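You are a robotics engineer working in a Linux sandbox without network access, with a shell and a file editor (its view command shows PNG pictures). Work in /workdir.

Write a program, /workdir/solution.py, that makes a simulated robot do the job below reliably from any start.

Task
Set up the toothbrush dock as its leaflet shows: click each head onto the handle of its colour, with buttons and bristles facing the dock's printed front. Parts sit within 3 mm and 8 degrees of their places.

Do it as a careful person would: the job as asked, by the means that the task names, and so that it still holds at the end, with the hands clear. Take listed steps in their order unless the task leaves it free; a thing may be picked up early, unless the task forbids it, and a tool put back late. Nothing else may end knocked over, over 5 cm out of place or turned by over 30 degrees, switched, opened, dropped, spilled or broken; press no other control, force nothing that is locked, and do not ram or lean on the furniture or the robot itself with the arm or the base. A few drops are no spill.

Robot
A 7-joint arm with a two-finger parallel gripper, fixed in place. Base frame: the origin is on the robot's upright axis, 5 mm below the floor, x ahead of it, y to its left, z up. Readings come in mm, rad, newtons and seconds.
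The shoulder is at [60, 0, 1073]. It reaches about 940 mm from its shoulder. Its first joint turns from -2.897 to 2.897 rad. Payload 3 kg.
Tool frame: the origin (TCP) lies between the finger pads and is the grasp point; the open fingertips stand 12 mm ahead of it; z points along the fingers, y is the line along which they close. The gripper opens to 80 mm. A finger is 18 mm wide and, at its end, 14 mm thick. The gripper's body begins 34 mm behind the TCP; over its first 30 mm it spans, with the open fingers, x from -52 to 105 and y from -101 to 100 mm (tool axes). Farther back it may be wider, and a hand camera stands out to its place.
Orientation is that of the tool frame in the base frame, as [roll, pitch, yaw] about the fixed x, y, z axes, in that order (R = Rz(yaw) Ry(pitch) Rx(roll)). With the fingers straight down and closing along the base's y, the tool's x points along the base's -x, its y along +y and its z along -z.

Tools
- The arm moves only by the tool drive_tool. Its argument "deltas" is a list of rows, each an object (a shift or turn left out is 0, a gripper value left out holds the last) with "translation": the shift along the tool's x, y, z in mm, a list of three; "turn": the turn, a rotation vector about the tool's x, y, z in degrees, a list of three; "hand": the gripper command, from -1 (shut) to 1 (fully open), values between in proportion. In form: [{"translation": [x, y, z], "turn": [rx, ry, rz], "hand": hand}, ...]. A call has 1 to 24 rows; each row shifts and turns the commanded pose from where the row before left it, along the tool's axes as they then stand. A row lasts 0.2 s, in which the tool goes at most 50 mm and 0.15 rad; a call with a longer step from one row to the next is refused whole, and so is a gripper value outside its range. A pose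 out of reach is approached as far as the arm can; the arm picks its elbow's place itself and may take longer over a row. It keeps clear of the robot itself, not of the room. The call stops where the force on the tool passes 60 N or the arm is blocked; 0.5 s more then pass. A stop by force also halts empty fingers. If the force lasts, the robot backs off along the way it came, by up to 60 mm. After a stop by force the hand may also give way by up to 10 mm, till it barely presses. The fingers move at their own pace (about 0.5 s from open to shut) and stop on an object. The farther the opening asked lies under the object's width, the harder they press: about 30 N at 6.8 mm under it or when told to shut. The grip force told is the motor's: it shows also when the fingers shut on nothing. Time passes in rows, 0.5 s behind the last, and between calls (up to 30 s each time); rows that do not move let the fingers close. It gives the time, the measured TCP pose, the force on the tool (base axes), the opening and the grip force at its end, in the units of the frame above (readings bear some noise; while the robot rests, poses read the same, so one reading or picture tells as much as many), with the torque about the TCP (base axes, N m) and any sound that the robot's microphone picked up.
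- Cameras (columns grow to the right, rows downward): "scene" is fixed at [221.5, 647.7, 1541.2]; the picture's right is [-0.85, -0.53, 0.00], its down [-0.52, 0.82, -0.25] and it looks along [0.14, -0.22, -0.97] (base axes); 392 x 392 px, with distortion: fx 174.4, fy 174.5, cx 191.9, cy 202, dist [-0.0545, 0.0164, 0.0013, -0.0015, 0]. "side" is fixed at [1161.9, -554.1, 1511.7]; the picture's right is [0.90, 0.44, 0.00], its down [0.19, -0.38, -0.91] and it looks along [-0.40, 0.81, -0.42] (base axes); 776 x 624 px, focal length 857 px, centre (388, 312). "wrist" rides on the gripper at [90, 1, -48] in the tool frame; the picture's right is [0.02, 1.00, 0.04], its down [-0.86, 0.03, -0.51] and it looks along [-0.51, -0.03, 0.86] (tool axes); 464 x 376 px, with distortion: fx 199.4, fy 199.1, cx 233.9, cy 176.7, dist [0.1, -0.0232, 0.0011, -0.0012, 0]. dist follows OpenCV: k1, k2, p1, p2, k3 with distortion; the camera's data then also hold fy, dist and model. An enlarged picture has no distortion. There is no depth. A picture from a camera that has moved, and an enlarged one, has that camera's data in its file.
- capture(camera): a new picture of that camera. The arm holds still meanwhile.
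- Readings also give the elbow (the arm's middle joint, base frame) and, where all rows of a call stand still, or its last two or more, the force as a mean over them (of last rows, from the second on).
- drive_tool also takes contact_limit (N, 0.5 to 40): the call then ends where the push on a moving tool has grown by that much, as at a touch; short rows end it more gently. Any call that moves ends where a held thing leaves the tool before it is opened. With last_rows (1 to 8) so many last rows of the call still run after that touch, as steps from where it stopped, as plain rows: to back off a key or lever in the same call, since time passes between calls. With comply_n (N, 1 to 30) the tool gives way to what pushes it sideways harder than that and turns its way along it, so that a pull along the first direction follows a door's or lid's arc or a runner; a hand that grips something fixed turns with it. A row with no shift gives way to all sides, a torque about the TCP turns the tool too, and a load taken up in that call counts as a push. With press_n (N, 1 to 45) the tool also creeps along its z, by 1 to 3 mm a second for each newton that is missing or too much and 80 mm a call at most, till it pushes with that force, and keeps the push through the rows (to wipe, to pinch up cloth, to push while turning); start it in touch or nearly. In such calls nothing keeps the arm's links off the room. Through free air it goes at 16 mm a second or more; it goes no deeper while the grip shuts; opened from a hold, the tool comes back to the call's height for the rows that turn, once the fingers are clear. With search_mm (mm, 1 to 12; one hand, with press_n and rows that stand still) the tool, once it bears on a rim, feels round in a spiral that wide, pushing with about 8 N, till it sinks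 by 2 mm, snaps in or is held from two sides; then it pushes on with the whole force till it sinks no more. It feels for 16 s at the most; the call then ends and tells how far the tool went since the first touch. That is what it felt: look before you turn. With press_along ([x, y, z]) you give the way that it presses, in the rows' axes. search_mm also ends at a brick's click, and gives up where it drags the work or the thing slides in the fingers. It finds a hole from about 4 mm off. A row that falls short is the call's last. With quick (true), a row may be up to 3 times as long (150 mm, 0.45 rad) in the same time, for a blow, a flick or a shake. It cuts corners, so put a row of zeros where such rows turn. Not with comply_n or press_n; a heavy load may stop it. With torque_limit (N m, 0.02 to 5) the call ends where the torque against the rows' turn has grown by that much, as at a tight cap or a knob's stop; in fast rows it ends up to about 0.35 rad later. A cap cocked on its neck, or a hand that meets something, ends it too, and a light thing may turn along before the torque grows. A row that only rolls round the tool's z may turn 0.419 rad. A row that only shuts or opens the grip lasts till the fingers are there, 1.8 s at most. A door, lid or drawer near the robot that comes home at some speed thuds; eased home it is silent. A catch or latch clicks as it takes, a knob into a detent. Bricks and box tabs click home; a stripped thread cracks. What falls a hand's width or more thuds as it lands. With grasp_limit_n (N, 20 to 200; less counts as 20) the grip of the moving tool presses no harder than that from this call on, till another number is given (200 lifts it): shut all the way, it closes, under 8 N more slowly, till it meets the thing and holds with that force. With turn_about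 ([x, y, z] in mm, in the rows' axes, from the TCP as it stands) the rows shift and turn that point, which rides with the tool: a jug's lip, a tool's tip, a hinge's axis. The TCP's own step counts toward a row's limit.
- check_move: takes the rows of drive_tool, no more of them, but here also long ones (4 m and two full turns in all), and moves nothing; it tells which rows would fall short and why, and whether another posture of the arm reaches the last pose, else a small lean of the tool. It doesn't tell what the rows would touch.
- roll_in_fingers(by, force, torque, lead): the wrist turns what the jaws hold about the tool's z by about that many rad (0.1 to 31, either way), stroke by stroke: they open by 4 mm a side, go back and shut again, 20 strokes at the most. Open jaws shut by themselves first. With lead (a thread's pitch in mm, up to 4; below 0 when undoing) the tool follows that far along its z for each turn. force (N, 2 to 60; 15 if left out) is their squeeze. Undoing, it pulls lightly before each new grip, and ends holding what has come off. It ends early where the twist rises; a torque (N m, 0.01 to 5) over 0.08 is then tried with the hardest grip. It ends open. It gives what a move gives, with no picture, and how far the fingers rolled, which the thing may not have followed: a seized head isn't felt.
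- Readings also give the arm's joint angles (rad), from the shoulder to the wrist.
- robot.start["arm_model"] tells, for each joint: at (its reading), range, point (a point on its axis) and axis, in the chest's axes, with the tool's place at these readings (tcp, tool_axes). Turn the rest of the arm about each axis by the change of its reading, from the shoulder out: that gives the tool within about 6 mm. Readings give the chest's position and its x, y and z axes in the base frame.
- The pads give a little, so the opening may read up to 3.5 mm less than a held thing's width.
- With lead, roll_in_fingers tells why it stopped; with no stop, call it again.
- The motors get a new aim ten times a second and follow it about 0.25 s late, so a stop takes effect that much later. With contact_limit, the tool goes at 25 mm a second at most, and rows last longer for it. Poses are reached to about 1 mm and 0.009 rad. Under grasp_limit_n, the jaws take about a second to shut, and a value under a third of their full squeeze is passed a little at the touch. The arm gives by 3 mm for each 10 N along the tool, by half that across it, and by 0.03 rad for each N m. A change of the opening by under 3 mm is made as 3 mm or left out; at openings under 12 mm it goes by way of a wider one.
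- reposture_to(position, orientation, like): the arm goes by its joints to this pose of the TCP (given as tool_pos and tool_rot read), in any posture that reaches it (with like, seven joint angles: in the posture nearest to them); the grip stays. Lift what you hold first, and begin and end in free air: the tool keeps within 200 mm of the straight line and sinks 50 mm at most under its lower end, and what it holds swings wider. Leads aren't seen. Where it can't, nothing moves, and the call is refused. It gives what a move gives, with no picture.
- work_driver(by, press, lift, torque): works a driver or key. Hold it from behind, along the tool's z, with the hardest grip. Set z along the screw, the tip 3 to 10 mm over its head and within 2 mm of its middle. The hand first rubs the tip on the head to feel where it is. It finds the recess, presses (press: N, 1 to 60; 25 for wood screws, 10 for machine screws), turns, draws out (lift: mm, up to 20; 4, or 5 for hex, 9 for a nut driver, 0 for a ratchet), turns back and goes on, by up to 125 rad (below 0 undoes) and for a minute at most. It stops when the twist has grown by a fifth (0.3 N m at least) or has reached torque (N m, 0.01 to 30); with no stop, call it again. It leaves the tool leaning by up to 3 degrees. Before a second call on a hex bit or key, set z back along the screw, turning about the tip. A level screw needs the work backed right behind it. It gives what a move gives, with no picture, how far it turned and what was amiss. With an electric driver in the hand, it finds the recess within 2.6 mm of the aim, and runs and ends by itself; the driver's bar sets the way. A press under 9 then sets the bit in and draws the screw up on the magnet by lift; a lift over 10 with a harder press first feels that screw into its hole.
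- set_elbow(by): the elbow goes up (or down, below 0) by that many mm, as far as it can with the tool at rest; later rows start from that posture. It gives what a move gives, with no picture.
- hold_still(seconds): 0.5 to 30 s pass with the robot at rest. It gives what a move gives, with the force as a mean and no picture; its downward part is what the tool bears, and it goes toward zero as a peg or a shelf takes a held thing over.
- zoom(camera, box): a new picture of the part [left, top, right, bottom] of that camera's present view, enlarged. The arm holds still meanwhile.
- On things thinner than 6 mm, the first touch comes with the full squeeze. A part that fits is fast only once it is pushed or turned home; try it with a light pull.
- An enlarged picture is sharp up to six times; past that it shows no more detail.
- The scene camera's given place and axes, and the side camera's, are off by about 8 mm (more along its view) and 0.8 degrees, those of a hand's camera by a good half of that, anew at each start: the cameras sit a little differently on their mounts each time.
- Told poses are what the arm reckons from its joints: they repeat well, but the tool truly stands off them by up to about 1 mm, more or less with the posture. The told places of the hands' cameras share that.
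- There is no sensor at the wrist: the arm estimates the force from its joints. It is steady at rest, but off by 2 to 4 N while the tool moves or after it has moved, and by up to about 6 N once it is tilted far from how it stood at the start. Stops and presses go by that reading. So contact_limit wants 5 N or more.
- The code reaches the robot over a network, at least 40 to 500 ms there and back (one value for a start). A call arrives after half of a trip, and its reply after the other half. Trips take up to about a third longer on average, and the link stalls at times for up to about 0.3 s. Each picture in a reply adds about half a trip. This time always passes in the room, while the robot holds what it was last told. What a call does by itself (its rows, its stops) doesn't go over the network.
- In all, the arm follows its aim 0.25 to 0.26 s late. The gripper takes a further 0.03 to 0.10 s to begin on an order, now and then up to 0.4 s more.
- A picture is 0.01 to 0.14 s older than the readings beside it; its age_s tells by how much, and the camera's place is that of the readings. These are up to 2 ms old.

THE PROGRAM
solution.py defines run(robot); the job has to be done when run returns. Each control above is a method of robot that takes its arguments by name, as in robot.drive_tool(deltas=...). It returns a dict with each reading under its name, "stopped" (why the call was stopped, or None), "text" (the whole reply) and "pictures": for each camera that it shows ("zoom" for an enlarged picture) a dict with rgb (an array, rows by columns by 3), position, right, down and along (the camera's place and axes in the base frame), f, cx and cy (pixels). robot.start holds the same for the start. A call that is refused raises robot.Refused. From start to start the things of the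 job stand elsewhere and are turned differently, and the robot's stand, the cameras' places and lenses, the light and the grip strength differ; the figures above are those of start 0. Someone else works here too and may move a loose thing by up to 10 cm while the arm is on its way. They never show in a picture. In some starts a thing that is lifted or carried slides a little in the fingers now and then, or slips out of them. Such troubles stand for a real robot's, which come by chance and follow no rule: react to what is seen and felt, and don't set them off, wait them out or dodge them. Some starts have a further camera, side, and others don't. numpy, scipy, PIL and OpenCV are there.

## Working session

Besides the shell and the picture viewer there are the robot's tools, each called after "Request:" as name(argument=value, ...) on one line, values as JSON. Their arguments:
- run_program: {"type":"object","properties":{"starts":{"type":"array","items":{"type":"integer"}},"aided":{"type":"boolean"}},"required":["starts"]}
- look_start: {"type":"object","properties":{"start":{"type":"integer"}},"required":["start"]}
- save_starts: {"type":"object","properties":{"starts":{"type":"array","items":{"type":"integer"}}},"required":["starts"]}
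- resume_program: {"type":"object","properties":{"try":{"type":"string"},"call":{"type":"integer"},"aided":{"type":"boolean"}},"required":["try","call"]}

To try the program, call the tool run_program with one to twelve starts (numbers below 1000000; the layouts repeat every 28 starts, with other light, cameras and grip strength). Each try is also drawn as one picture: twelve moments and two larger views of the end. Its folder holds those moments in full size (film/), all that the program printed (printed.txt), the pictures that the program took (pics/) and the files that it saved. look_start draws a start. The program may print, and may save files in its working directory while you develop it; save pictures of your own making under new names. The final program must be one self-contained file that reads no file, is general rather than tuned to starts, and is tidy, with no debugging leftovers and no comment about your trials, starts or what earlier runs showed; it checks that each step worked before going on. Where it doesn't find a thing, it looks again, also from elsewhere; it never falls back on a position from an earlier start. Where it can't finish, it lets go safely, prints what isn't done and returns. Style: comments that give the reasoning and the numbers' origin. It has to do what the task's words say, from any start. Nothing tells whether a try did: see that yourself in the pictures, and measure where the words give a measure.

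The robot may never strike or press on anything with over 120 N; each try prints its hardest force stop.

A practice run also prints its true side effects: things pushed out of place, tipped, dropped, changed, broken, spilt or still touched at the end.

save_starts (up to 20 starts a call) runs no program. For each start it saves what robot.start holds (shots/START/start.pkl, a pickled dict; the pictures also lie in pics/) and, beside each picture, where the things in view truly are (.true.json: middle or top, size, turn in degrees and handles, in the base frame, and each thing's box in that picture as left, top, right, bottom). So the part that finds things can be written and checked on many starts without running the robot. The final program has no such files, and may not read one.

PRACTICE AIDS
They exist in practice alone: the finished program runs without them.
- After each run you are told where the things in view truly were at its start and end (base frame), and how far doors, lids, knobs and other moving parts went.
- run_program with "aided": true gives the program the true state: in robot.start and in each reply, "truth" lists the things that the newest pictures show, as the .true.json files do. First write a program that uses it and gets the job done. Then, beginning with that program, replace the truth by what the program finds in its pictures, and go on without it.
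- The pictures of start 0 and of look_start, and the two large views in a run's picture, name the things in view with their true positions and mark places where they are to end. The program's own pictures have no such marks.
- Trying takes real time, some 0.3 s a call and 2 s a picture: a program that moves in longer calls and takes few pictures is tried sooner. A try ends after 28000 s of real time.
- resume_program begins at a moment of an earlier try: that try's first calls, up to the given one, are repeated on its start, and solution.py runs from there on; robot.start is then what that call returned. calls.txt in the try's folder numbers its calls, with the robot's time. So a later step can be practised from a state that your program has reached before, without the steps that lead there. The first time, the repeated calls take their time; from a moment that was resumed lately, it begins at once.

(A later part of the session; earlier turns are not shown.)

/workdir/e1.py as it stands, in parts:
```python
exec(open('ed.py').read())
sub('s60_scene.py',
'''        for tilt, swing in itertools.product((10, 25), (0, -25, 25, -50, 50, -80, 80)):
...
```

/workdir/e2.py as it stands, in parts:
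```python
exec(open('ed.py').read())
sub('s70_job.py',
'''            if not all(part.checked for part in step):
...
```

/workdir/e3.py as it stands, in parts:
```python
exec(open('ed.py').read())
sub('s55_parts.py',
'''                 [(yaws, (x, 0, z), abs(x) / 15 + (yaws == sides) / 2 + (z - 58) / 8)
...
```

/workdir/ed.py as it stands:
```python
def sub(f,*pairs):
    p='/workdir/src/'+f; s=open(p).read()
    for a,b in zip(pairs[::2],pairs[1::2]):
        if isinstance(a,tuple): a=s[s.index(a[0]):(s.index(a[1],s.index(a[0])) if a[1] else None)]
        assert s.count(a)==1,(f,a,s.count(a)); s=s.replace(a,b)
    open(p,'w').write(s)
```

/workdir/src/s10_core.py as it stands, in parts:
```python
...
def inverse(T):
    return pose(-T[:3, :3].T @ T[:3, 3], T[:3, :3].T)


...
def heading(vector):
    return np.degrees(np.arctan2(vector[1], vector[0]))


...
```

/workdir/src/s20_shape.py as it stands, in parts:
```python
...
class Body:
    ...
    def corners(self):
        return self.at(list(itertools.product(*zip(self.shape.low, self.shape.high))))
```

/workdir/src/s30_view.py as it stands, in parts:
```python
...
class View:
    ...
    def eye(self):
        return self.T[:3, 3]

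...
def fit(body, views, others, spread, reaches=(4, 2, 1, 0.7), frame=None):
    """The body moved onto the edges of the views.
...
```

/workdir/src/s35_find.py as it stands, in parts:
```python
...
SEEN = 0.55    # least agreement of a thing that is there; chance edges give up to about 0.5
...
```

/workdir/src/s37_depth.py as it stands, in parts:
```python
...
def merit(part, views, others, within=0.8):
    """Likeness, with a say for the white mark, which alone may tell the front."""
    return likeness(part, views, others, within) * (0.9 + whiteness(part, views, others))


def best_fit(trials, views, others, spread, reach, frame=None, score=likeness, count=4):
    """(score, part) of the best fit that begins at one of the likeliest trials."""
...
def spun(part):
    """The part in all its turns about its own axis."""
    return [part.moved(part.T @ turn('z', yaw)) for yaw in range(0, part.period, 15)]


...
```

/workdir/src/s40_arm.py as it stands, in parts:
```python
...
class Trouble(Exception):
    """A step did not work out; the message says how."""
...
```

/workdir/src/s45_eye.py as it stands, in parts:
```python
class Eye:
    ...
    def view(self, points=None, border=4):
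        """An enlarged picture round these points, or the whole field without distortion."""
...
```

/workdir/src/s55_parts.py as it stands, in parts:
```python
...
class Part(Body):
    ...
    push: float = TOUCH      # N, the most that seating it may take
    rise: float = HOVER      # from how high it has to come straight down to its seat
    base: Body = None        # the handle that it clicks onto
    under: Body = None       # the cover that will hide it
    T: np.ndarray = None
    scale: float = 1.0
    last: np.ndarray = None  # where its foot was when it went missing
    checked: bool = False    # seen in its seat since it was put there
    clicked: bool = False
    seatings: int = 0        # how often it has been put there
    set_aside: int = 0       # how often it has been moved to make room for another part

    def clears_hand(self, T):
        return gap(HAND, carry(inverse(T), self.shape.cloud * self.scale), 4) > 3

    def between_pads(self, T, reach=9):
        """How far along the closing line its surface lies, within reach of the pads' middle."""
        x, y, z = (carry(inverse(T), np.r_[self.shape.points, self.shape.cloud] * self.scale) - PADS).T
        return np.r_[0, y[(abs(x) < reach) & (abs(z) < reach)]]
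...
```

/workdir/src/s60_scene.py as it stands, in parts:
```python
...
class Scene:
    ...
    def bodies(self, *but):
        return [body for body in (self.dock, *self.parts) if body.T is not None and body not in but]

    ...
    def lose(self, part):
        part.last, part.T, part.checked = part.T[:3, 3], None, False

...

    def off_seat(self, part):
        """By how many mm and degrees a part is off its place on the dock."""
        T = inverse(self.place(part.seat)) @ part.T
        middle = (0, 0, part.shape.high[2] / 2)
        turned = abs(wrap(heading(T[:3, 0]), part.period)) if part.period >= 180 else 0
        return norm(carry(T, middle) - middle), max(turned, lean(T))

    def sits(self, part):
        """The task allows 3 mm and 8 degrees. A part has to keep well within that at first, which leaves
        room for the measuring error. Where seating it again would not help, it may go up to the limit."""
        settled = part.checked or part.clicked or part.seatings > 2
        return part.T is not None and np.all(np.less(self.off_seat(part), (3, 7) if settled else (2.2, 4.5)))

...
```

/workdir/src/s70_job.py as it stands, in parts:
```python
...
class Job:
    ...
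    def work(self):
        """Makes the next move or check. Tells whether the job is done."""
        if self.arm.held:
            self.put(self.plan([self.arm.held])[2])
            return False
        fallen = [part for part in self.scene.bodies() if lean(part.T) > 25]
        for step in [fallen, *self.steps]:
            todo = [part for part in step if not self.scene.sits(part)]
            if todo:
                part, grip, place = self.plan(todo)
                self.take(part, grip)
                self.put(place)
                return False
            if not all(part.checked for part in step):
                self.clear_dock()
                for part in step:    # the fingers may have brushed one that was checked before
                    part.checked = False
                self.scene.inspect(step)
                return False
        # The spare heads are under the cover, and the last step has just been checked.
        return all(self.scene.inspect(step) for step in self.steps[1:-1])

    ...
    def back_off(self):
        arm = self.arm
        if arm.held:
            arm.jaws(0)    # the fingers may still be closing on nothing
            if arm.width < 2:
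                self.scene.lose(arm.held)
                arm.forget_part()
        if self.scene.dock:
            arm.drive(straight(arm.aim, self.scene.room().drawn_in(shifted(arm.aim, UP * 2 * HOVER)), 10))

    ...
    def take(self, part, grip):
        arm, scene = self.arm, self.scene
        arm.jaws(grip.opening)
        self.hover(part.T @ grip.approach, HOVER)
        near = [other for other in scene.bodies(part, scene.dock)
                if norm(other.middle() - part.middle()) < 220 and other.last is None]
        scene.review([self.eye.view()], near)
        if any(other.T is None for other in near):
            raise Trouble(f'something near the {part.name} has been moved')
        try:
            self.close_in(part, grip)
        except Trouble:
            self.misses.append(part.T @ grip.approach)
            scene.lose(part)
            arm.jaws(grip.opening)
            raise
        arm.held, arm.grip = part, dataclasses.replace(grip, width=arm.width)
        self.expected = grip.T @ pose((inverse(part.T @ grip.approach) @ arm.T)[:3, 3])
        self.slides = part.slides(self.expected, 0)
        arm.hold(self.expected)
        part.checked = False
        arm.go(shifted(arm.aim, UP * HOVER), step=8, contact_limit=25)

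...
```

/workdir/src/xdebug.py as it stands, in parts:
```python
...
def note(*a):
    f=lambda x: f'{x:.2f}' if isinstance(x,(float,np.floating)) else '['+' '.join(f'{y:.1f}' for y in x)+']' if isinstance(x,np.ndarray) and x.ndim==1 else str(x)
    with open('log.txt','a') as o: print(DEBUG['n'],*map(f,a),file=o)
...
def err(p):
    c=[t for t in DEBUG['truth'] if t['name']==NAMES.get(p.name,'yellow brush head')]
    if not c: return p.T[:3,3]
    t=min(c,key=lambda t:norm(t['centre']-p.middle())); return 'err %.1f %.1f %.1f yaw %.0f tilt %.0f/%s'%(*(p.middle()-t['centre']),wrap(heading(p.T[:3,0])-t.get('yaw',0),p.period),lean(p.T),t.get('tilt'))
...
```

```bash
cd /workdir && cat src/s40_arm.py src/s45_eye.py src/s50_plan.py
```

```text
# ----------------------------------------------------------------------------
# The arm
# ----------------------------------------------------------------------------

class Trouble(Exception):
    """A step did not work out; the message says how."""


def hand_pose(place, yaw, tilt=0.0):
    """Fingers down and the camera looking along `yaw`; tilt swings the fingers that way."""
    return standing(place, yaw) @ turn('y', 180 - tilt)


def straight(A, B, step=25.0):
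    """Poses from A (left out) to B, at most `step` mm and 0.14 rad apart."""
    change = untwist(inverse(A) @ B)
    count = int(max(norm(change[:3]) / step, norm(change[3:]) / 0.14)) + 1
    return [A @ twist(change * share) for share in np.linspace(0, 1, count + 1)[1:]]


def shift_of(A, B, radius):
    """About how far a thing of this radius moves between two poses."""
    return norm(untwist(inverse(A) @ B) * np.repeat((1, radius), 3))


class Arm:
    """Moves by absolute poses, and a model of what the arm can reach."""

    def __init__(self, robot):
        self.robot, self.reply = robot, robot.start
        self.aim = self.T    # rows add to the commanded pose, which differs a little from the told one
        self.held = self.grip = None    # the part in the fingers, and how they hold it
        self.load = []    # boxes round that part, in the tool's axes
        self.blocks = []    # hand poses at which the arm was blocked by something unseen
        model = robot.start['arm_model']
        joints, axes = np.array(model['point']), np.array(model['axis'])
        self.shoulder = robot.start['chest position'] + joints[0]
        self.upper, self.fore = norm(joints[3] - joints[1]), norm(joints[4] - joints[3])
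        self.crank = np.arccos(unit(joints[4] - joints[3]) @ axes[4])
        hand = model['tcp'] - joints[5]
        self.hand_length = hand @ axes[6]
        self.hand_offset = norm(hand - self.hand_length * axes[6])
        self.roll_range = np.degrees(model['range'][6])

    @property
    def T(self):
        return pose(self.reply['tool_pos'], Rotation.from_euler('xyz', self.reply['tool_rot']).as_matrix())

    @property
    def width(self):
        return self.reply['width']

    @property
    def force(self):
        return np.array(self.reply.get('mean force', self.reply['force']))

    def heard(self, *sounds):
        return any(sound in line for line in self.reply['text'].splitlines() if 'heard' in line for sound in sounds)

    def hold(self, T):
        """Notes the hand's pose in the held part's frame, and the room that the part takes up."""
        part = self.held
        self.grip.T, part.T = T, self.T @ inverse(T)
        pieces = np.array_split(part.shape.cloud[np.argsort(part.shape.cloud[:, 2])] * part.scale, 4)
        sag = max(part.shape.high[2] * part.scale - T[2, 3] - 10, 0)    # it may slide down unnoticed on the way
        pieces[0] = np.r_[pieces[0], pieces[0] - sag * UP * (not self.grip.rough)]
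        self.load = [(box.min(0), box.max(0)) for box in (carry(inverse(T), piece) for piece in pieces)]

    def forget_part(self):
        self.held, self.grip, self.load = None, None, []

    def bearing(self, place):
        return heading(place - self.shoulder)

    def wrist(self, T):
        """With the elbow up: the wrist's centre, the forearm's axis, and the way from there to the hand."""
        z = T[:3, 2]
        root = T[:3, 3] - self.hand_length * z
        forearm = unit((root - self.shoulder) * [1, 1, 0])
        for _ in range(4):
            aside = unit(forearm - (forearm @ z) * z)
            centre = root - self.hand_offset * aside
            span = centre - self.shoulder
            length = norm(span)
            corner = (self.fore ** 2 + length ** 2 - self.upper ** 2) / (2 * self.fore * length)
            rise = np.arcsin(span[2] / length) - np.arccos(np.clip(corner, -1, 1)) - self.crank
            forearm = unit(span * [1, 1, 0]) * np.cos(rise) + UP * np.sin(rise)
        return centre, forearm, aside

    def roll(self, T):
        """The last joint's angle in degrees."""
        aside, middle = self.wrist(T)[2], self.roll_range.mean()
        return middle + wrap(np.degrees(np.arctan2(aside @ T[:3, 1], -aside @ T[:3, 0])) - middle)

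    def slack(self, T):
        """By how many mm the arm could stretch farther."""
        return self.upper + self.fore - 4 - norm(self.wrist(T)[0] - self.shoulder)

    def spare(self, T):
        """Room to the nearest limit of stretch (mm) or of a wrist joint (degrees); under 0: none."""
        centre, forearm, _ = self.wrist(T)
        z, level = T[:3, 2], unit(np.cross(UP, forearm))
        return min(self.slack(T),
                   # Nearer, the arm folds up and the elbow swings out behind.
                   (centre - self.shoulder) @ unit((T[:3, 3] - self.shoulder) * [1, 1, 0]) - 240,
                   np.degrees(np.arccos(forearm @ z)) - 15,    # a straight wrist is singular
                   140 - abs(heading([z @ np.cross(level, forearm), z @ level])),    # the forearm's twist
                   np.ptp(self.roll_range) / 2 - 10 - abs(self.roll(T) - self.roll_range.mean()))

    def between(self, A, B):
        """Poses from A (left out) to B, along which the last joint turns evenly, so within its range.

        If the wrist would straighten on the way, the hand comes upright in the middle."""
        ends = []
        for T in (A, B):
            axis = np.cross(-UP, T[:3, 2])
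            ends.append(np.r_[T[:3, 3], unit(axis) * np.arctan2(norm(axis), -T[2, 2]), self.roll(T)])
        change = ends[1] - ends[0]
        count = int(max(norm(change[:3]) / 20, (norm(change[3:6]) + abs(np.radians(change[6]))) / 0.1)) + 1
        for righting in (0, 1):
            poses = []
            for share in np.linspace(0, 1, count + 1)[1:]:
                state = ends[0] + share * change
                state[3:6] *= 1 - righting * np.sin(np.pi * share)
                T = twist(state[:6]) @ hand_pose((0, 0, 0), 0)
                poses.append(T @ turn('z', state[6] - self.roll(T)))
            if all(self.wrist(T)[1] @ T[:3, 2] < np.cos(np.radians(15)) for T in poses):
                break
        return poses

    def drive(self, poses, **options):
        """One row for each pose, or more if the step is too long. Tells whether all of them ran."""
        rows = []
        for goal in poses:
            for T in straight(self.aim, goal, 45):
                step = untwist(inverse(self.aim) @ T)
                rows.append({'translation': step[:3].tolist(), 'turn': np.degrees(step[3:]).tolist()})
                self.aim = T
        for first in range(0, len(rows), 24):
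            self.reply = self.robot.drive_tool(deltas=rows[first:first + 24], **options)
            if self.held:
                self.hold(self.grip.T)
            if 'blocked' in str(self.reply['stopped']):
                self.blocks.append(self.T)
            if self.reply['stopped'] or 'out of reach' in self.reply['text']:
                self.aim = self.T
                return False
        return True

    def follow(self, poses, **options):
        if not self.drive(poses, **options):
            raise Trouble(f"a move ended early ({self.reply['stopped'] or 'out of reach'})")

    def move(self, goal):
        return self.drive(self.between(self.aim, goal))

    def go(self, goal, step=25.0, **options):
        self.follow(straight(self.aim, goal, step), **options)

    def ease(self, goal, stages=4, **options):
        """A short move through free air, in stages that even out the reckoning of the aim.

        The joints come to rest up to 0.7 mm off at the tool, anew each time, so each stage's
        miss counts only by its share of the mean."""
        for k in range(stages):
            self.aim = self.aim @ twist(untwist(inverse(self.aim) @ self.T) / (k + 1))
            self.go(shifted(goal, UP * 1.3 * (stages - 1 - k)), step=10, **options)

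    def wound_up(self):
        """Whether the first joint points far away from the hand.

        While the upper arm stands upright, the first and third joints can drift against each
        other without moving the hand. Later the first one then runs into its end."""
        return abs(np.degrees(self.reply['joint angles'][0]) - self.bearing(self.T[:3, 3])) > 75

    def unwind(self):
        """Brings the arm into the upright plane through the hand, which has to be in free air."""
        like = np.multiply(self.robot.start['joint angles'], [0, 1, 0, 1, 0, 1, 0])
        like[0] = np.radians(self.bearing(self.T[:3, 3]))
        with contextlib.suppress(self.robot.Refused):    # the posture that it has may still do
            self.reply = self.robot.reposture_to(position=list(self.reply['tool_pos']),
                                                 orientation=list(self.reply['tool_rot']), like=like.tolist())
            self.aim = self.T
        note('unwind', like, np.array(self.reply['joint angles']), self.reply['text'][-200:].replace('\n', '|'))  #D

    def jaws(self, opening, **options):
        hand = float(np.clip(opening / 40 - 1, -1, 1))
        self.reply = self.robot.drive_tool(deltas=[{'hand': hand}, {}, {}], **options)
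        if self.reply['stopped']:
            self.aim = self.T
        if self.width < min(opening, 80) - 4:    # a change of under 3 mm may be left out
            raise Trouble('the fingers did not open')


class Eye:
    """The hand camera."""

    def __init__(self, arm):
        self.arm, self.lens = arm, arm.robot.start['pictures']['wrist']
        self.seat = inverse(arm.T) @ View(self.lens).told
        self.size = np.array(self.lens['rgb'].shape[1::-1])
        self.mount = np.eye(4)    # from the told seat to the true one

    def view(self, points=None, border=4):
        """An enlarged picture round these points, or the whole field without distortion."""
        arm, low, high = self.arm, np.zeros(2), self.size
        if points is not None:
            local = carry(inverse(arm.T @ self.seat @ self.mount), points)
            flat = np.clip(local[:, :2] / np.maximum(local[:, 2:], 1), -1.4, 1.4)
            bend = 1 + self.lens['dist'][0] * norm(flat) ** 2 + self.lens['dist'][1] * norm(flat) ** 4
            uv = flat * bend[:, None] * self.lens['f'] + [self.lens['cx'], self.lens['cy']]
            # Past six times there is no more detail.
            half = self.size / 2 * np.clip(np.max((np.ptp(uv, axis=0) + 2 * border) / self.size), 1 / 6, 1)
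            middle = np.clip((uv.min(0) + uv.max(0)) / 2, half, self.size - half)
            low, high = np.maximum(middle - half, 0), np.minimum(middle + half, self.size)
        reply = arm.robot.zoom(camera='wrist', box=np.r_[low, high].tolist())
        fingers = [Body(FINGER, arm.T @ turn('z', side) @ pose((0, arm.width / 2, 0))) for side in (0, 180)]
        return View(reply['pictures']['zoom'], self.mount, fingers)

    def round_about(self, place, radius):
        """A picture that reaches this many mm to either side of a place."""
        return self.view(place + np.outer((-radius, radius), self.arm.T[:3, 1]))

    def stance(self, place, yaw, slant, distance, room, steps=()):
        """A hand pose that sees `place` along `yaw`, about `slant` degrees off the upright.

        Where that is out of reach or not free, the hand leans, backs away or lets the place
        move off the picture's middle, as little as will do. None if nothing does. The
        same has to hold for each of the steps aside from that pose."""
        out = turn('z', self.arm.bearing(place))
        changes = itertools.product(range(-25, 45, 5), range(0, 20, 5), range(0, 200, 40))
        for outward, off, back in sorted(changes, key=lambda c: abs(c[0]) + c[1] + c[2] / 8):
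            T = out @ turn('y', -outward) @ inverse(out) @ hand_pose((0, 0, 0), yaw, slant - 25)
            sight = (T @ turn('y', -25 - off))[:3, 2]    # the fingers show at 56 degrees
            T[:3, 3] = place - sight * (distance + back) - T[:3, :3] @ self.seat[:3, 3]
            poses = [T, *(T @ pose(step) for step in steps)]
            if (all(self.arm.spare(P) > 3 for P in poses)
                    and all(room.clearance(P, self.arm.width, self.arm.load) > 20 for P in poses)):
                return T
        return None


# ----------------------------------------------------------------------------
# Planning: how to hold a part, and which way to take it
# ----------------------------------------------------------------------------

# The hand as boxes (low and high corner) in the tool's axes: the underside, the body, the
# box at its back, the camera with its bracket, the flange. From the told spans and pictures.
HAND = np.array([[(-21, -101, -44), (21, 101, -34)], [(-32, -101, -150), (32, 101, -44)],
                 [(-52, -17, -85), (-30, 17, -39)], [(30, -18, -85), (112, 18, -39)],
                 [(-46, -46, -215), (46, 46, -100)]])
PADS = np.array([0.0, 0.0, 3.0])    # the pads' middle, from the TCP
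TOUCH = 14.0    # N: well over the force reading's error, and harmless to any part
HOVER = 45.0    # this far over a grip the hand stops to look, and a part is out of any seat
NO_MOVE = (np.inf, None, None)    # a move is (cost, grip, place)
REGRIP = 2.0    # the cost of a second grip; passing something at 10 mm costs as much


def fingers(opening):
    """Boxes of both fingers: the tip with its pad, the shank, the root."""
    one = np.array([[(-9, 0, -6), (9, 15, 12)], [(-10, 8, -12), (10, 19, -6)],
                    [(-10, 8, -18), (10, 23, -12)], [(-11, 8, -34), (11, 26.5, -18)]])
    return np.r_[one + (0, opening / 2, 0), -(one + (0, opening / 2, 0)) * (1, 1, -1)]


def gap(boxes, points, most=25):
    """The least distance from points to boxes, counted up to `most`; under 0 for a point inside."""
    points = points[np.all((points > boxes.min((0, 1)) - most) & (points < boxes.max((0, 1)) + most), 1)]
    for a, b in boxes:
        over = abs(points - (a + b) / 2) - abs(b - a) / 2
        over = over[over.max(1) < most]
        most = np.min(norm(np.maximum(over, 0)) + np.minimum(over.max(1), 0), initial=most)
    return most


def lowest(boxes, T):
    """The height of each box's lowest corner."""
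    return T[2, 3] + np.minimum(boxes[:, 0] * T[2, :3], boxes[:, 1] * T[2, :3]).sum(1)


@dataclasses.dataclass(eq=False)
class Grip:
    approach: np.ndarray  # the hand's pose in the part's frame as the fingers close
    T: np.ndarray         # the same, once the pads have turned the part square
    width: float          # of the part, between the pads
    opening: float        # to come in with
    cost: float
    rough: bool = False   # good enough to set the part down on the flat, but not to seat it

    @property
    def rights(self):
        """Whether the part can be stood up with it; the hand may hang a little over the dock's edge."""
        return lowest(HAND, self.T).min() > -5 and lowest(fingers(self.opening), self.T).min() > 2


class Room:
    """What the hand has to keep clear of: the counter, known bodies and the clutter's points."""

    def __init__(self, arm, counter, bodies, clutter):
        self.arm, self.counter, self.clutter = arm, counter, clutter
        self.cloud = np.concatenate([body.cloud() for body in bodies])
        self.coarse = np.r_[self.cloud[::20], clutter]

    def plan_view(self, level):
        """A search tree of all that is known to stand higher than this level, seen from above."""
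        return cKDTree(self.cloud[self.cloud[:, 2] > level + 2, :2])

    def clearance(self, T, opening, load=(), rough=0):
        """Free mm round the hand and the boxes of what it holds, counted up to 25.

        rough: the height allowed for flat things on the counter, which are not mapped."""
        if any(shift_of(block, T, 150) < 50 for block in self.arm.blocks):
            return 0
        boxes, wrist = np.array([*HAND, *fingers(opening), *load]), self.arm.wrist(T)[0]
        lows = lowest(boxes, T)
        known, clutter = (points[(points[:, 2] > lows.min() - 25) & (abs(points[:, 0] - T[0, 3]) < 250)
                                 & (abs(points[:, 1] - T[1, 3]) < 250)] for points in (self.cloud, self.clutter))
        # The wrist's two joints make a lump of about 80 mm round their centre.
        unsure = min(gap(boxes, carry(inverse(T), clutter), 50),
                     np.min(norm(self.coarse - wrist), initial=wrist[2] - self.counter) - 80)
        return min(gap(boxes, carry(inverse(T), known)), unsure / 2,    # clutter is known less well
                   (lows.min() - self.counter - rough) * 2, (lows[:len(HAND)].min() - self.counter - 8) / 2)

    def risk(self, T, opening, rise=HOVER):
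        """The cost of bringing the hand straight down to T; infinite if it cannot be done."""
        spare = min(self.arm.spare(T), self.arm.spare(shifted(T, rise * UP)))
        clear = 25
        for height in (0, 20, 45, 80):
            if spare < 2 or clear < 2:
                return np.inf
            clear = min(clear, self.clearance(shifted(T, height * UP), opening))
        return 20 / clear + 10 / spare if clear >= 2 else np.inf

    def drawn_in(self, T, least=0):
        """T moved toward the robot by at least so many mm, and until it is within reach."""
        inward = unit((self.arm.shoulder - T[:3, 3]) * [1, 1, 0])
        pulls = (pull for pull in range(least, 300, 5) if self.arm.slack(shifted(T, inward * pull)) >= 0)
        return shifted(T, inward * next(pulls, least))

    def route(self, goal):
        """Poses that take the hand up, across and down to the goal, as low as is safe."""
        start, opening, load = self.arm.aim, self.arm.width, self.arm.load
        best = (np.inf, None)
        # Bowing toward the robot may take a part out over the floor, so that is the dearer way.
        for cost, rise, bow in sorted((rise + bow * (2 if load else 1), rise, bow)
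                                      for rise in range(0, 250, 20) for bow in (0, 50, 100)):
            if cost >= best[0]:
                break
            level = max(start[2, 3], goal[2, 3]) + rise
            one, other = (shifted(T, (level - T[2, 3]) * UP) for T in (start, goal))
            across = self.arm.between(one, other)
            poses = []
            for leg in (straight(start, one, 20), across, straight(other, goal, 20)):
                for k, T in enumerate(leg):
                    poses.append(self.drawn_in(T, min(bow, 20 * (k + 1), 20 * (len(leg) - 1 - k)) * (leg is across)))
                    # Straight up and down was checked when the grip was chosen.
                    if cost < best[0] and (leg is across or np.any(poses[-1] != T)):
                        cost += max(20 - self.clearance(poses[-1], opening, load, 25), 0) ** 3 / 10
                        cost += max(-self.arm.spare(poses[-1]), 0)
                poses.append(poses[-1])    # a pause, or the lagging arm would cut the corner
            best = min(best, (cost, poses), key=lambda way: way[0])
        return best[1]

    def options(self, grips, places, rise=HOVER):
        """(cost, grip) of the grips that are free with the part at one of these places, best first."""
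        costs = ((grip.cost + self.risk(T @ grip.approach, grip.opening, rise), grip) for T in places for grip in grips)
        return sorted((option for option in costs if option[0] < np.inf), key=lambda option: option[0])

    def best_move(self, options, places, rise=HOVER):
        best = NO_MOVE
        for (cost, grip), T in itertools.product(options, places):
            if cost + 1 < best[0]:    # no risk is much under 1
                move = (cost + self.risk(T @ grip.T, grip.opening, rise), grip, T)
                best = min(best, move, key=lambda move: move[0])
        return best

    def regrip(self, taking, giving, rests, best=NO_MOVE):
        """(cost, grip, rest) of a move to one of the rests from which one of the `giving` grips
        can take the part on, if that beats the best move so far."""
        for rest in rests if taking and giving else ():
            if best[0] < taking[0][0] + giving[0][0] + REGRIP + 2.5:
                break
            cost, grip, _ = self.best_move(taking[:12], [rest])
            if cost + giving[0][0] + REGRIP < best[0]:
                cost += REGRIP + self.best_move(giving[:8], [rest])[0]
                best = min(best, (cost, grip, rest), key=lambda move: move[0])
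        return best
```

```bash
cd /workdir && cat > /tmp/e.py <<'EOF'
exec(open('ed.py').read())
sub('s55_parts.py',
"""    clicked: bool = False
""","""    clicked: bool = False
    dropped: bool = False    # slipped out, and not set down since: even in its seat, it may not be home
""")
sub('s70_job.py',
"todo = [part for part in step if not self.scene.sits(part)]","todo = [part for part in step if part.dropped or not self.scene.sits(part)]",
"""                self.scene.lose(arm.held)
""","""                arm.held.dropped = not arm.held.clicked
                self.scene.lose(arm.held)
""",
"""            raise Trouble(f'something near the {part.name} has been moved')
""","""            raise Trouble(f'something near the {part.name} has been moved')
        if (part.base or part.under) and not grip.rough and scene.mend_turn(part) > 10:
            raise Trouble(f'the {part.name} is turned too far from the grip that was planned')
""")
sub('s60_scene.py',
"""    def off_seat(self, part):
""",'''    def mend_turn(self, head):
        """From afar, a head's turn can be misjudged; from just above, its disc shows it well.
        Gives the degrees by which it has been corrected."""
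        views, others = [self.eye.view(head.corners(), 8)], self.bodies(head)
        found = fit(head, views, others, (3, 3, 2, 0, 0, 0.1, 0), (5, 3, 1.5, 0.7))
        score, turned = best_fit(spun(found), views, others, (1, 1, 1, 0, 0, 0.4, 0), 2)
        note(' turn', score, merit(turned, views, others, 0.4) - merit(found, views, others, 0.4), err(found), err(turned))  #D
        if score < SEEN - 0.1 or merit(turned, views, others, 0.4) < merit(found, views, others, 0.4) + 0.08:
            return 0
        change, head.T = inverse(head.T) @ turned.T, turned.T
        return abs(heading(change[:3, 0]))

    def off_seat(self, part):
''')
EOF
python3 /tmp/e.py && ./build.sh dev && cat jd.py fl.sh src/xdebug.py
```

```text
2158 solution.py
# jd.py RUNGLOB : judge aided runs from the last truth of each thing, and list events
import sys,glob,pickle,re,numpy as np
S={'teal toothbrush handle':(-45,10,92,360),'pink toothbrush handle':(10,10,92,360),'clear brush cover':(76,24,61,180),'floss box':(62,-33,42,180),'toothpaste tube':(128,-22,76,180),'rinse cup':(-112,0,56,1),'teal brush head':(-45,8.8,175.3,360),'pink brush head':(10,8.8,175.3,360)}
for d in sorted(glob.glob(f'/workdir/runs/{sys.argv[1]}*'),key=lambda d:(d[:18],int(d.split('start')[1]))):
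    try: D=pickle.load(open(d+'/data.pkl','rb'))
    except Exception as e: print(d,e); continue
    L={}
    for p in D['pics']:
        for t in p[4] or []:
            if 'centre' in t: L[t['name']]=t
    out=[]; w=[0,0]
    if 'toothbrush dock' in L:
      k=L['toothbrush dock']; s=k['size'][0]/310; a=np.radians(k['yaw']); R=np.array([[np.cos(a),-np.sin(a),0],[np.sin(a),np.cos(a),0],[0,0,1]])
      for n,(x,y,z,per) in S.items():
        t=L[n]; e=np.linalg.norm(t['centre']-(R@np.array([x,y,z])*s+[*k['centre'][:2],k['foot_top_z'][0]])); y=max(abs((t['yaw']-k['yaw']+per/2)%per-per/2),t['tilt'])
        w=np.maximum(w,[e,y])
        if e>2.5 or y>5: out.append(f'{n} {e:.1f} {y:.0f}')
    log=open(d+'/log.txt').read().split('\n')
    print(d.split('/')[-1],'worst %.1f %.0f'%tuple(w),out[:3],'snaps',sum('snap' in l for l in log),log[-2].split()[0],open(d+'/printed.txt').read()[:70].replace('\n','|'))
    ev=[l for l in log if re.search('TROUBLE|MOVED|fallen!|!!|Error',l) and 'snap' not in l and 'so far' not in l[:28] and 'left the tool' not in l[:70]*('!!' in l)]
    for l in ev[:9]: print('    ',l[:int(sys.argv[2]) if len(sys.argv)>2 else 130])
for d in runs/$1*; do echo $d; grep -E "DROP|RESULT (FAIL|ok.*True|gone|letgo)|TROUBLE|fallen!|MOVED (yellow|clear|toothbrush|floss|toothpaste|rinse|pink brush|teal brush)| room |solution.py" $d/log.txt | grep -v "TROUBLE the held" | awk '$2=="MOVED" && $0!~/yellow|clear|dock|tray/ && $0~/ 0 tcp/ {next} {k=$0; sub(/^[0-9]+ /,"",k); if(k!=p)print; p=k}' | sed -E 's/ tcp.*//; s/MOVED ([a-z ]+) [0-9.]+ \[[^]]*\]/MOVED \1/; s/\.0+([] ])/\1/g; s/(yellow|brush|toothbrush|toothpaste) //g; s/a move ended early .stopped in //; s/RESULT //' | cut -c1-${2:-80} | head -${3:-60}; done


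# ---- dev only
import pickle,time,traceback
np.set_printoptions(precision=2,suppress=True,linewidth=200)
DEBUG={'truth':[],'t':0,'n':0,'pics':[],'q':[]}
def note(*a):
    f=lambda x: f'{x:.2f}' if isinstance(x,(float,np.floating)) else '['+' '.join(f'{y:.1f}' for y in x)+']' if isinstance(x,np.ndarray) and x.ndim==1 else str(x)
    with open('log.txt','a') as o: print(DEBUG['n'],*map(f,a),file=o)
def deg(T): return untwist(T)*[1,1,1,57.3,57.3,57.3]
NAMES={'cover':'clear brush cover','floss box':'floss box','toothpaste tube':'toothpaste tube','cup':'rinse cup','teal handle':'teal toothbrush handle','pink handle':'pink toothbrush handle','teal head':'teal brush head','pink head':'pink brush head'}
def err(p):
    c=[t for t in DEBUG['truth'] if t['name']==NAMES.get(p.name,'yellow brush head')]
    if not c: return p.T[:3,3]
    t=min(c,key=lambda t:norm(t['centre']-p.middle())); return 'err %.1f %.1f %.1f yaw %.0f tilt %.0f/%s'%(*(p.middle()-t['centre']),wrap(heading(p.T[:3,0])-t.get('yaw',0),p.period),lean(p.T),t.get('tilt'))
def gripinfo(g): return np.r_[wrap(heading(g.T[:3,1])-90),np.degrees(np.arctan2(-g.T[2,0],-g.T[2,2])),carry(g.T,[0,0,3])]
def heard(arm): return ''
LAST={}
class Spy:
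    def __init__(s,r): s.r=r; s.start=r.start; s.Refused=r.Refused
    def __getattr__(s,k):
        def f(**a):
            r=getattr(s.r,k)(**a); DEBUG['n']+=1
            if r.get('pictures') and 'truth' in r:
                DEBUG['truth']=r['truth']; h=DEBUG['job'].arm.held
                for t in r['truth']:
                    if 'centre' not in t: continue
                    L=LAST.setdefault(t['name'],[]); c=np.array(t['centre'],float); d=min([norm(c-x) for x in L],default=0)
                    mine=h and NAMES.get(h.name,'yellow brush head')==t['name'] or any(p.T is not None and NAMES.get(p.name,'yellow brush head')==t['name'] and norm(p.middle()-c)<4 for p in DEBUG['job'].parts)
                    if d>1.5 and not mine and not('yellow' in t['name'] and len(L)<2): note('MOVED',t['name'],d,L[-1],c,t.get('yaw'),t.get('tilt'),'tcp',DEBUG['job'].arm.T[:3,3])
                    if d>1.5 or not L: L.append(c)
            if 'joint angles' in r: DEBUG['q'].append((DEBUG['n'],r['joint angles'],r['tool_pos'],r['tool_rot'],r['elbow'],r['width']))
            if k=='zoom': DEBUG['pics'].append((DEBUG['n'],DEBUG['job'].arm.T,DEBUG['job'].arm.width,[p.T for p in DEBUG['job'].parts],r.get('truth')))
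            odd=[l for l in r['text'].split('\n') if k=='drive_tool' and l.split(':')[0] not in('t','tool_pos','tool_rot','force','moment','width','finger_force','joint angles','elbow','chest position','chest axes','mean force','stops so far',"joints allow a turn about the tool's z of")]
            odd=[l for l in odd if not l.startswith('stopped')]
            if r['stopped'] or odd: note('!!',r['stopped'],odd)
            return r
        return f
_run=run
def run(robot):
    t0=time.time()
    try: _run(Spy(robot))
    except Exception: note(traceback.format_exc()); print('EXC',traceback.format_exc()[-300:])
    j=DEBUG['job']; note('end',time.time()-t0,time.process_time(),len(DEBUG['pics']))
    d=j.scene.dock
    pickle.dump(dict(q=DEBUG['q'],pics=DEBUG['pics'],mount=j.eye.mount,dock=d and (d.T,d.scale),clutter=j.scene.clutter,start=robot.start),open('data.pkl','wb'))
```

Request:
run_program(starts=[72,43,100,126], aided=true)

```text
start 72: the program ran to its end; ended at 912 s after 477 calls; force stops 0; side effects: none; picture: runs/039_start72/film.png
truly, at the start (base frame, mm): toothbrush dock middle [648.0, -101.0, 838.0], turned -96.0 degrees; teal toothbrush handle middle [629.0, 304.0, 891.0], turned -112.0 degrees; pink toothbrush handle middle [617.0, 365.0, 891.0], turned -147.0 degrees; yellow brush head middle [508.0, 351.0, 852.0], turned 127.0 degrees; yellow brush head middle [515.0, 271.0, 852.0], turned -91.0 degrees; clear brush cover middle [651.0, 248.0, 860.0], turned -92.0 degrees; floss box middle [534.0, 191.0, 841.0], turned 50.0 degrees; toothpaste tube middle [564.0, 132.0, 875.0], turned -132.0 degrees; rinse cup middle [660.0, 157.0, 855.0], turned -147.0 degrees; teal brush head middle [516.0, 221.0, 852.0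], turned -162.0 degrees; pink brush head middle [507.0, 313.0, 852.0], turned -9.0 degrees; toothbrush tray middle [589.0, 252.0, 825.0], turned -79.0 degrees; tumbler middle [783.0, 115.0, 861.0], turned -131.0 degrees; scale tare button middle [755.0, 244.0, 834.0], slid to -0.0 (shut 0.0, open 2.0)
truly, at the end (base frame, mm): toothbrush dock middle [648.0, -101.0, 838.0], turned -96.0 degrees; teal toothbrush handle middle [663.0, -58.0, 906.0], turned -97.0 degrees; pink toothbrush handle middle [657.0, -111.0, 906.0], turned -97.0 degrees; yellow brush head middle [661.0, -190.0, 876.0], turned -97.0 degrees; yellow brush head middle [664.0, -167.0, 876.0], turned -95.0 degrees; clear brush cover middle [663.0, -178.0, 876.0], turned 84.0 degrees; floss box middle [608.0, -159.0, 857.0], turned -96.0 degrees; toothpaste tube middle [613.0, -226.0, 891.0], turned -96.0 degrees; rinse cup middle [660.0, 10.0, 871.0], turned -51.0 degrees; teal brush head middle [662.0, -58.0, 989.0], turned -96.0 degrees; pink brush head middle [656.0, -111.0, 989.0], turned -96.0 degrees; printer power key middle [841.0, -26.0, 859.0], slid to -0.0 (shut 0.0, open 2.0); next name key middle [851.0, -58.0, 859.0], slid to -0.0 (shut 0.0, open 2.0); print key middle [861.0, -91.0, 859.0], slid to -0.0 (shut 0.0, open 2.0); tumbler middle [783.0, 115.0, 861.0], turned -131.0 degrees; teaspoon middle [814.0, 40.0, 822.0], turned 15.0 degrees
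truly, parts that move: scale tare button slides from 0 (shut) to 2 (open) mm: -0 at the start, -0 to -0 on the way, -0 at the end; printer power key slides from 0 (shut) to 2 (open) mm: -0 at the start, -0 to -0 on the way, -0 at the end; next name key slides from 0 (shut) to 2 (open) mm: -0 at the start, -0 to -0 on the way, -0 at the end; print key slides from 0 (shut) to 2 (open) mm: -0 at the start, -0 to -0 on the way, -0 at the end; soap dispenser pump slides from 0 (shut) to 13 (open) mm: -0 at the start, -0 to -0 on the way, -0 at the end; left drawer slides from 0 (shut) to 340 (open) mm: 0 at the start, 0 to 0 on the way, 0 at the end

start 43: the program ran to its end; ended at 1021 s after 541 calls; force stops 0; side effects: none; picture: runs/039_start43/film.png
truly, at the start (base frame, mm): toothbrush dock middle [611.0, 191.0, 841.0], turned -44.0 degrees; teal toothbrush handle middle [384.0, 537.0, 894.0], turned 50.0 degrees; pink toothbrush handle middle [333.0, 573.0, 894.0], turned -58.0 degrees; yellow brush head middle [376.0, 412.0, 855.0], turned -101.0 degrees; yellow brush head middle [290.0, 494.0, 855.0], turned 150.0 degrees; clear brush cover middle [433.0, 485.0, 863.0], turned 38.0 degrees; floss box middle [404.0, 388.0, 844.0], turned -92.0 degrees; toothpaste tube middle [459.0, 368.0, 878.0], turned -54.0 degrees; rinse cup middle [483.0, 435.0, 858.0], turned -114.0 degrees; teal brush head middle [304.0, 450.0, 855.0], turned 39.0 degrees; pink brush head middle [358.0, 448.0, 855.0], turned -58.0 degrees; toothbrush tray middle [392.0, 472.0, 828.0], turned -35.0 degrees; sponge middle [358.0, 795.0, 834.0]
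truly, at the end (base frame, mm): toothbrush dock middle [611.0, 191.0, 841.0], turned -44.0 degrees; teal toothbrush handle middle [586.0, 229.0, 910.0], turned -48.0 degrees; pink toothbrush handle middle [624.0, 190.0, 910.0], turned -44.0 degrees; yellow brush head middle [672.0, 162.0, 879.0], turned -45.0 degrees; yellow brush head middle [690.0, 146.0, 879.0], turned -46.0 degrees; clear brush cover middle [682.0, 155.0, 879.0], turned 135.0 degrees; floss box middle [633.0, 124.0, 860.0], turned 136.0 degrees; toothpaste tube middle [687.0, 86.0, 894.0], turned 136.0 degrees; rinse cup middle [531.0, 269.0, 874.0], turned 28.0 degrees; teal brush head middle [585.0, 229.0, 993.0], turned -45.0 degrees; pink brush head middle [624.0, 190.0, 993.0], turned -42.0 degrees; printer power key middle [807.0, 237.0, 862.0], slid to -0.0 (shut 0.0, open 2.0); next name key middle [840.0, 241.0, 862.0], slid to -0.0 (shut 0.0, open 2.0); print key middle [874.0, 245.0, 862.0], slid to -0.0 (shut 0.0, open 2.0); label printer middle [851.0, 299.0, 840.0], turned 7.0 degrees; tape cover middle [828.0, 339.0, 862.0], turned to -0.0 degrees (shut 0.0, open 115.0)
truly, parts that move: printer power key slides from 0 (shut) to 2 (open) mm: -0 at the start, -0 to -0 on the way, -0 at the end; next name key slides from 0 (shut) to 2 (open) mm: -0 at the start, -0 to -0 on the way, -0 at the end; left drawer slides from 0 (shut) to 340 (open) mm: 0 at the start, 0 to 0 on the way, 0 at the end; print key slides from 0 (shut) to 2 (open) mm: -0 at the start, -0 to -0 on the way, -0 at the end; tape cover turns from 0 (shut) to 115 (open) degrees: -0 at the start, -0 to -0 on the way, -0 at the end; scale tare button slides from 0 (shut) to 2 (open) mm: -0 at the start, -0 to -0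 on the way, -0 at the end; thermometer key slides from 0 (shut) to 2 (open) mm: -0 at the start, -0 to -0 on the way, -0 at the end

start 100: the program ran to its end; ended at 869 s after 478 calls; force stops 0; side effects: none; picture: runs/039_start100/film.png
truly, at the start (base frame, mm): toothbrush dock middle [648.0, -101.0, 838.0], turned -96.0 degrees; teal toothbrush handle middle [629.0, 304.0, 891.0], turned -112.0 degrees; pink toothbrush handle middle [617.0, 365.0, 891.0], turned -147.0 degrees; yellow brush head middle [508.0, 351.0, 852.0], turned 127.0 degrees; yellow brush head middle [515.0, 271.0, 852.0], turned -91.0 degrees; clear brush cover middle [651.0, 248.0, 860.0], turned -92.0 degrees; floss box middle [534.0, 191.0, 841.0], turned 50.0 degrees; toothpaste tube middle [564.0, 132.0, 875.0], turned -132.0 degrees; rinse cup middle [660.0, 157.0, 855.0], turned -147.0 degrees; teal brush head middle [516.0, 221.0, 852.0], turned -162.0 degrees; pink brush head middle [507.0, 313.0, 852.0], turned -9.0 degrees
truly, at the end (base frame, mm): toothbrush dock middle [648.0, -101.0, 838.0], turned -96.0 degrees; teal toothbrush handle middle [662.0, -58.0, 906.0], turned -96.0 degrees; pink toothbrush handle middle [657.0, -112.0, 906.0], turned -99.0 degrees; yellow brush head middle [661.0, -190.0, 876.0], turned -98.0 degrees; yellow brush head middle [664.0, -167.0, 876.0], turned -94.0 degrees; clear brush cover middle [664.0, -179.0, 876.0], turned 83.0 degrees; floss box middle [609.0, -159.0, 857.0], turned -96.0 degrees; toothpaste tube middle [614.0, -226.0, 891.0], turned -96.0 degrees; rinse cup middle [659.0, 10.0, 871.0], turned 131.0 degrees; teal brush head middle [661.0, -58.0, 989.0], turned -94.0 degrees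; pink brush head middle [656.0, -112.0, 989.0], turned -95.0 degrees; printer power key middle [841.0, -26.0, 859.0], slid to -0.0 (shut 0.0, open 2.0); next name key middle [851.0, -58.0, 859.0], slid to -0.0 (shut 0.0, open 2.0); print key middle [861.0, -91.0, 859.0], slid to -0.0 (shut 0.0, open 2.0); tumbler middle [783.0, 115.0, 861.0], turned -131.0 degrees; teaspoon middle [814.0, 40.0, 822.0], turned 15.0 degrees
truly, parts that move: printer power key slides from 0 (shut) to 2 (open) mm: -0 at the start, -0 to -0 on the way, -0 at the end; next name key slides from 0 (shut) to 2 (open) mm: -0 at the start, -0 to -0 on the way, -0 at the end; print key slides from 0 (shut) to 2 (open) mm: -0 at the start, -0 to -0 on the way, -0 at the end; scale tare button slides from 0 (shut) to 2 (open) mm: -0 at the start, -0 to -0 on the way, -0 at the end; soap dispenser pump slides from 0 (shut) to 13 (open) mm: -0 at the start, -0 to -0 on the way, -0 at the end; left drawer slides from 0 (shut) to 340 (open) mm: 0 at the start, 0 to 0 on the way, 0 at the end

start 126: the program ran to its end; ended at 1058 s after 596 calls; force stops 0; side effects: none; picture: runs/039_start126/film.png
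truly, at the start (base frame, mm): toothbrush dock middle [650.0, 149.0, 842.0], turned -62.0 degrees; teal toothbrush handle middle [493.0, 465.0, 893.0], turned -46.0 degrees; pink toothbrush handle middle [472.0, 522.0, 893.0], turned -135.0 degrees; yellow brush head middle [362.0, 503.0, 856.0], turned 129.0 degrees; yellow brush head middle [407.0, 365.0, 856.0], turned -156.0 degrees; clear brush cover middle [511.0, 383.0, 864.0], turned -136.0 degrees; floss box middle [444.0, 348.0, 845.0], turned -71.0 degrees; toothpaste tube middle [457.0, 290.0, 878.0], turned -38.0 degrees; rinse cup middle [539.0, 323.0, 859.0], turned -72.0 degrees; teal brush head middle [392.0, 464.0, 856.0], turned -18.0 degrees; pink brush head middle [414.0, 421.0, 856.0], turned -104.0 degrees; toothbrush tray middle [462.0, 409.0, 830.0], turned -70.0 degrees
truly, at the end (base frame, mm): toothbrush dock middle [650.0, 149.0, 842.0], turned -62.0 degrees; teal toothbrush handle middle [637.0, 192.0, 909.0], turned -65.0 degrees; pink toothbrush handle middle [662.0, 144.0, 909.0], turned -67.0 degrees; yellow brush head middle [708.0, 84.0, 879.0], turned -63.0 degrees; yellow brush head middle [698.0, 105.0, 879.0], turned -62.0 degrees; clear brush cover middle [704.0, 95.0, 879.0], turned -62.0 degrees; floss box middle [650.0, 81.0, 861.0], turned -62.0 degrees; toothpaste tube middle [688.0, 30.0, 893.0], turned 118.0 degrees; rinse cup middle [599.0, 244.0, 874.0], turned -76.0 degrees; teal brush head middle [636.0, 191.0, 989.0], turned -62.0 degrees; pink brush head middle [662.0, 144.0, 989.0], turned -61.0 degrees; print key middle [821.0, 204.0, 864.0], slid to -0.0 (shut 0.0, open 2.0); next name key middle [809.0, 236.0, 864.0], slid to -0.0 (shut 0.0, open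 2.0); printer power key middle [796.0, 268.0, 864.0], slid to -0.0 (shut 0.0, open 2.0); label printer middle [867.0, 240.0, 842.0], turned -68.0 degrees; teaspoon middle [751.0, 330.0, 828.0], turned 48.0 degrees
truly, parts that move: print key slides from 0 (shut) to 2 (open) mm: -0 at the start, -0 to -0 on the way, -0 at the end; next name key slides from 0 (shut) to 2 (open) mm: -0 at the start, -0 to -0 on the way, -0 at the end; printer power key slides from 0 (shut) to 2 (open) mm: -0 at the start, -0 to -0 on the way, -0 at the end; left drawer slides from 0 (shut) to 340 (open) mm: 0 at the start, 0 to 0 on the way, 0 at the end; scale tare button slides from 0 (shut) to 2 (open) mm: -0 at the start, -0 to -0 on the way, -0 at the end; thermometer key slides from 0 (shut) to 2 (open) mm: -0 at the start, -0 to -0 on the way, -0 at the end; tape cover turns from 0 (shut) to 115 (open) degrees: -0 at the start, -0 to -0 on the way, -0 at the end
```

```bash
cd /workdir; python3 jd.py 039; for d in runs/039*; do echo $d; grep -E " turn |inspect (teal|pink)" $d/log.txt | cut -c1-150; done
```

```text
039_start43 worst 1.7 4 [] snaps 2 541 
039_start72 worst 1.1 1 [] snaps 2 477 
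039_start100 worst 1.4 3 [] snaps 2 478 
039_start126 worst 1.5 5 [] snaps 2 596 
     378 MOVED toothbrush tray 3.61 [462.0 409.0 830.0] [460.0 406.0 830.0] -70.00 0 tcp [471.9 521.6 977.3]
runs/039_start100
86  turn 0.89 0.00 err 0.4 -0.4 -1.2 yaw 3 tilt 0/0 err 0.4 -0.4 -1.2 yaw 3 tilt 0/0
124  turn 0.90 -0.03 err 0.4 0.5 -1.0 yaw 4 tilt 0/0 err 0.4 0.5 -0.9 yaw 7 tilt 0/0
378 inspect teal handle 2 0.88 0.56 2.04 err 0.0 -0.8 -0.1 yaw 2 tilt 0/0
378 inspect pink handle 2 0.85 0.74 2.83 err 0.1 -0.5 0.3 yaw 0 tilt 0/0
383  turn 0.94 -0.03 err 0.5 -0.3 -1.0 yaw -1 tilt 0/0 err 0.6 -0.3 -1.1 yaw -3 tilt 0/0
425  turn 0.90 -0.00 err 0.5 -0.2 -0.7 yaw -1 tilt 0/0 err 0.5 -0.2 -0.6 yaw -2 tilt 0/0
466 inspect teal head 2 0.78 0.73 0.25 err -0.5 -0.5 -0.5 yaw -2 tilt 0/0
466 inspect pink head 2 0.77 0.43 3.38 err -0.1 -0.7 -0.2 yaw 2 tilt 0/1
478 inspect teal handle 2 0.88 0.56 1.70 err -0.3 -0.5 -0.4 yaw 2 tilt 0/0
478 inspect pink handle 2 0.82 0.47 2.21 err -0.4 -0.6 0.2 yaw 1 tilt 0/0
runs/039_start126
62  turn 0.92 0.01 err 0.3 -0.2 -0.7 yaw 4 tilt 0/0 err 0.2 -0.2 -0.7 yaw 6 tilt 0/0
99  turn 0.95 0.00 err 0.2 -0.0 -0.3 yaw 0 tilt 0/0 err 0.2 -0.0 -0.3 yaw 1 tilt 0/0
129  turn 0.92 -0.01 err 0.3 0.2 0.6 yaw 2 tilt 0/0 err 0.4 0.2 0.6 yaw 4 tilt 0/0
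416 inspect teal handle 2 0.93 0.63 2.24 err 0.3 -0.2 0.3 yaw 1 tilt 0/0
416 inspect pink handle 2 0.84 0.64 4.92 err 1.0 -0.4 0.4 yaw 2 tilt 0/0
455 inspect teal handle 2 0.93 0.63 2.62 err 0.0 -0.4 0.2 yaw 0 tilt 0/0
455 inspect pink handle 2 0.80 0.63 4.58 err 0.2 0.5 0.3 yaw -2 tilt 0/0
496 inspect teal handle 2 0.93 0.65 2.28 err 0.2 -0.4 0.3 yaw 1 tilt 0/0
496 inspect pink handle 2 0.86 0.69 5.61 err 0.3 -0.4 0.4 yaw -1 tilt 0/0
501  turn 0.93 0.08 err 0.3 0.2 -0.3 yaw 3 tilt 0/0 err 0.2 0.2 -0.1 yaw -0 tilt 0/0
541  turn 0.91 0.00 err 0.0 0.2 -0.7 yaw -0 tilt 0/0 err 0.0 0.1 -0.6 yaw -2 tilt 0/0
582 inspect teal head 2 0.82 0.61 0.52 err 0.5 0.2 0.5 yaw 0 tilt 0/0
582 inspect pink head 2 0.86 0.66 1.85 err 0.0 -0.1 0.6 yaw 1 tilt 0/0
596 inspect teal handle 2 0.92 0.69 2.41 err -0.1 -0.5 0.2 yaw 1 tilt 0/0
596 inspect pink handle 2 0.81 0.69 6.26 err 0.2 0.4 0.5 yaw -1 tilt 0/0
runs/039_start43
74  turn 0.89 0.01 err -0.4 0.4 0.8 yaw 0 tilt 0/0 err -0.4 0.4 1.0 yaw 0 tilt 0/0
104  turn 0.92 -0.00 err 0.4 0.7 0.6 yaw 1 tilt 0/0 err 0.4 0.7 0.6 yaw 1 tilt 0/0
141  turn 0.95 0.00 err 0.1 0.1 0.1 yaw 0 tilt 0/0 err 0.1 0.1 0.1 yaw 0 tilt 0/0
171  turn 0.92 -0.03 err -0.3 0.8 0.8 yaw 1 tilt 0/0 err -0.4 0.8 0.8 yaw 3 tilt 0/0
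442 inspect teal handle 2 0.94 0.82 3.36 err 0.1 1.3 0.7 yaw 1 tilt 0/0
442 inspect pink handle 2 0.85 0.68 3.29 err 0.0 0.9 0.8 yaw 3 tilt 0/0
447  turn 0.95 0.01 err 0.0 0.8 -0.1 yaw 2 tilt 0/0 err 0.0 0.9 0.0 yaw 2 tilt 0/0
488  turn 0.92 0.08 err -0.3 0.8 0.5 yaw 1 tilt 0/0 err -0.3 0.8 0.5 yaw -2 tilt 0/0
529 inspect teal head 2 0.88 0.46 0.45 err 0.0 0.1 0.6 yaw 1 tilt 0/0
529 inspect pink head 2 0.85 0.85 3.80 err 0.2 0.4 0.8 yaw 2 tilt 0/1
541 inspect teal handle 2 0.94 0.57 3.27 err -0.2 1.1 0.6 yaw 1 tilt 0/0
541 inspect pink handle 2 0.82 0.92 2.58 err 0.7 1.2 0.8 yaw 3 tilt 0/0
runs/039_start72
84  turn 0.89 0.01 err 0.4 -0.3 0.2 yaw 2 tilt 0/0 err 0.3 -0.3 0.2 yaw 5 tilt 0/0
121  turn 0.93 0.00 err 0.1 -0.1 0.5 yaw 1 tilt 0/0 err 0.1 -0.0 0.6 yaw 1 tilt 0/0
377 inspect teal handle 2 0.93 0.42 0.59 err 0.6 -0.4 1.1 yaw 1 tilt 0/0
377 inspect pink handle 2 0.88 0.89 0.53 err 0.2 -0.5 1.3 yaw 1 tilt 0/0
382  turn 0.94 -0.00 err 0.8 0.1 0.1 yaw -0 tilt 0/0 err 0.8 0.1 0.2 yaw -0 tilt 0/0
423  turn 0.91 0.00 err 0.8 -0.2 0.9 yaw 1 tilt 0/0 err 0.8 -0.2 1.0 yaw 0 tilt 0/0
464 inspect teal head 2 0.81 0.45 0.22 err -0.2 0.1 1.0 yaw 0 tilt 0/0
464 inspect pink head 2 0.76 0.89 2.50 err 0.5 -0.6 1.2 yaw 3 tilt 0/1
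477 inspect teal handle 2 0.95 0.52 0.19 err 0.3 -0.0 0.9 yaw 1 tilt 0/0
477 inspect pink handle 2 0.83 0.60 0.58 err 0.5 -0.9 0.8 yaw 1 tilt 0/0
```

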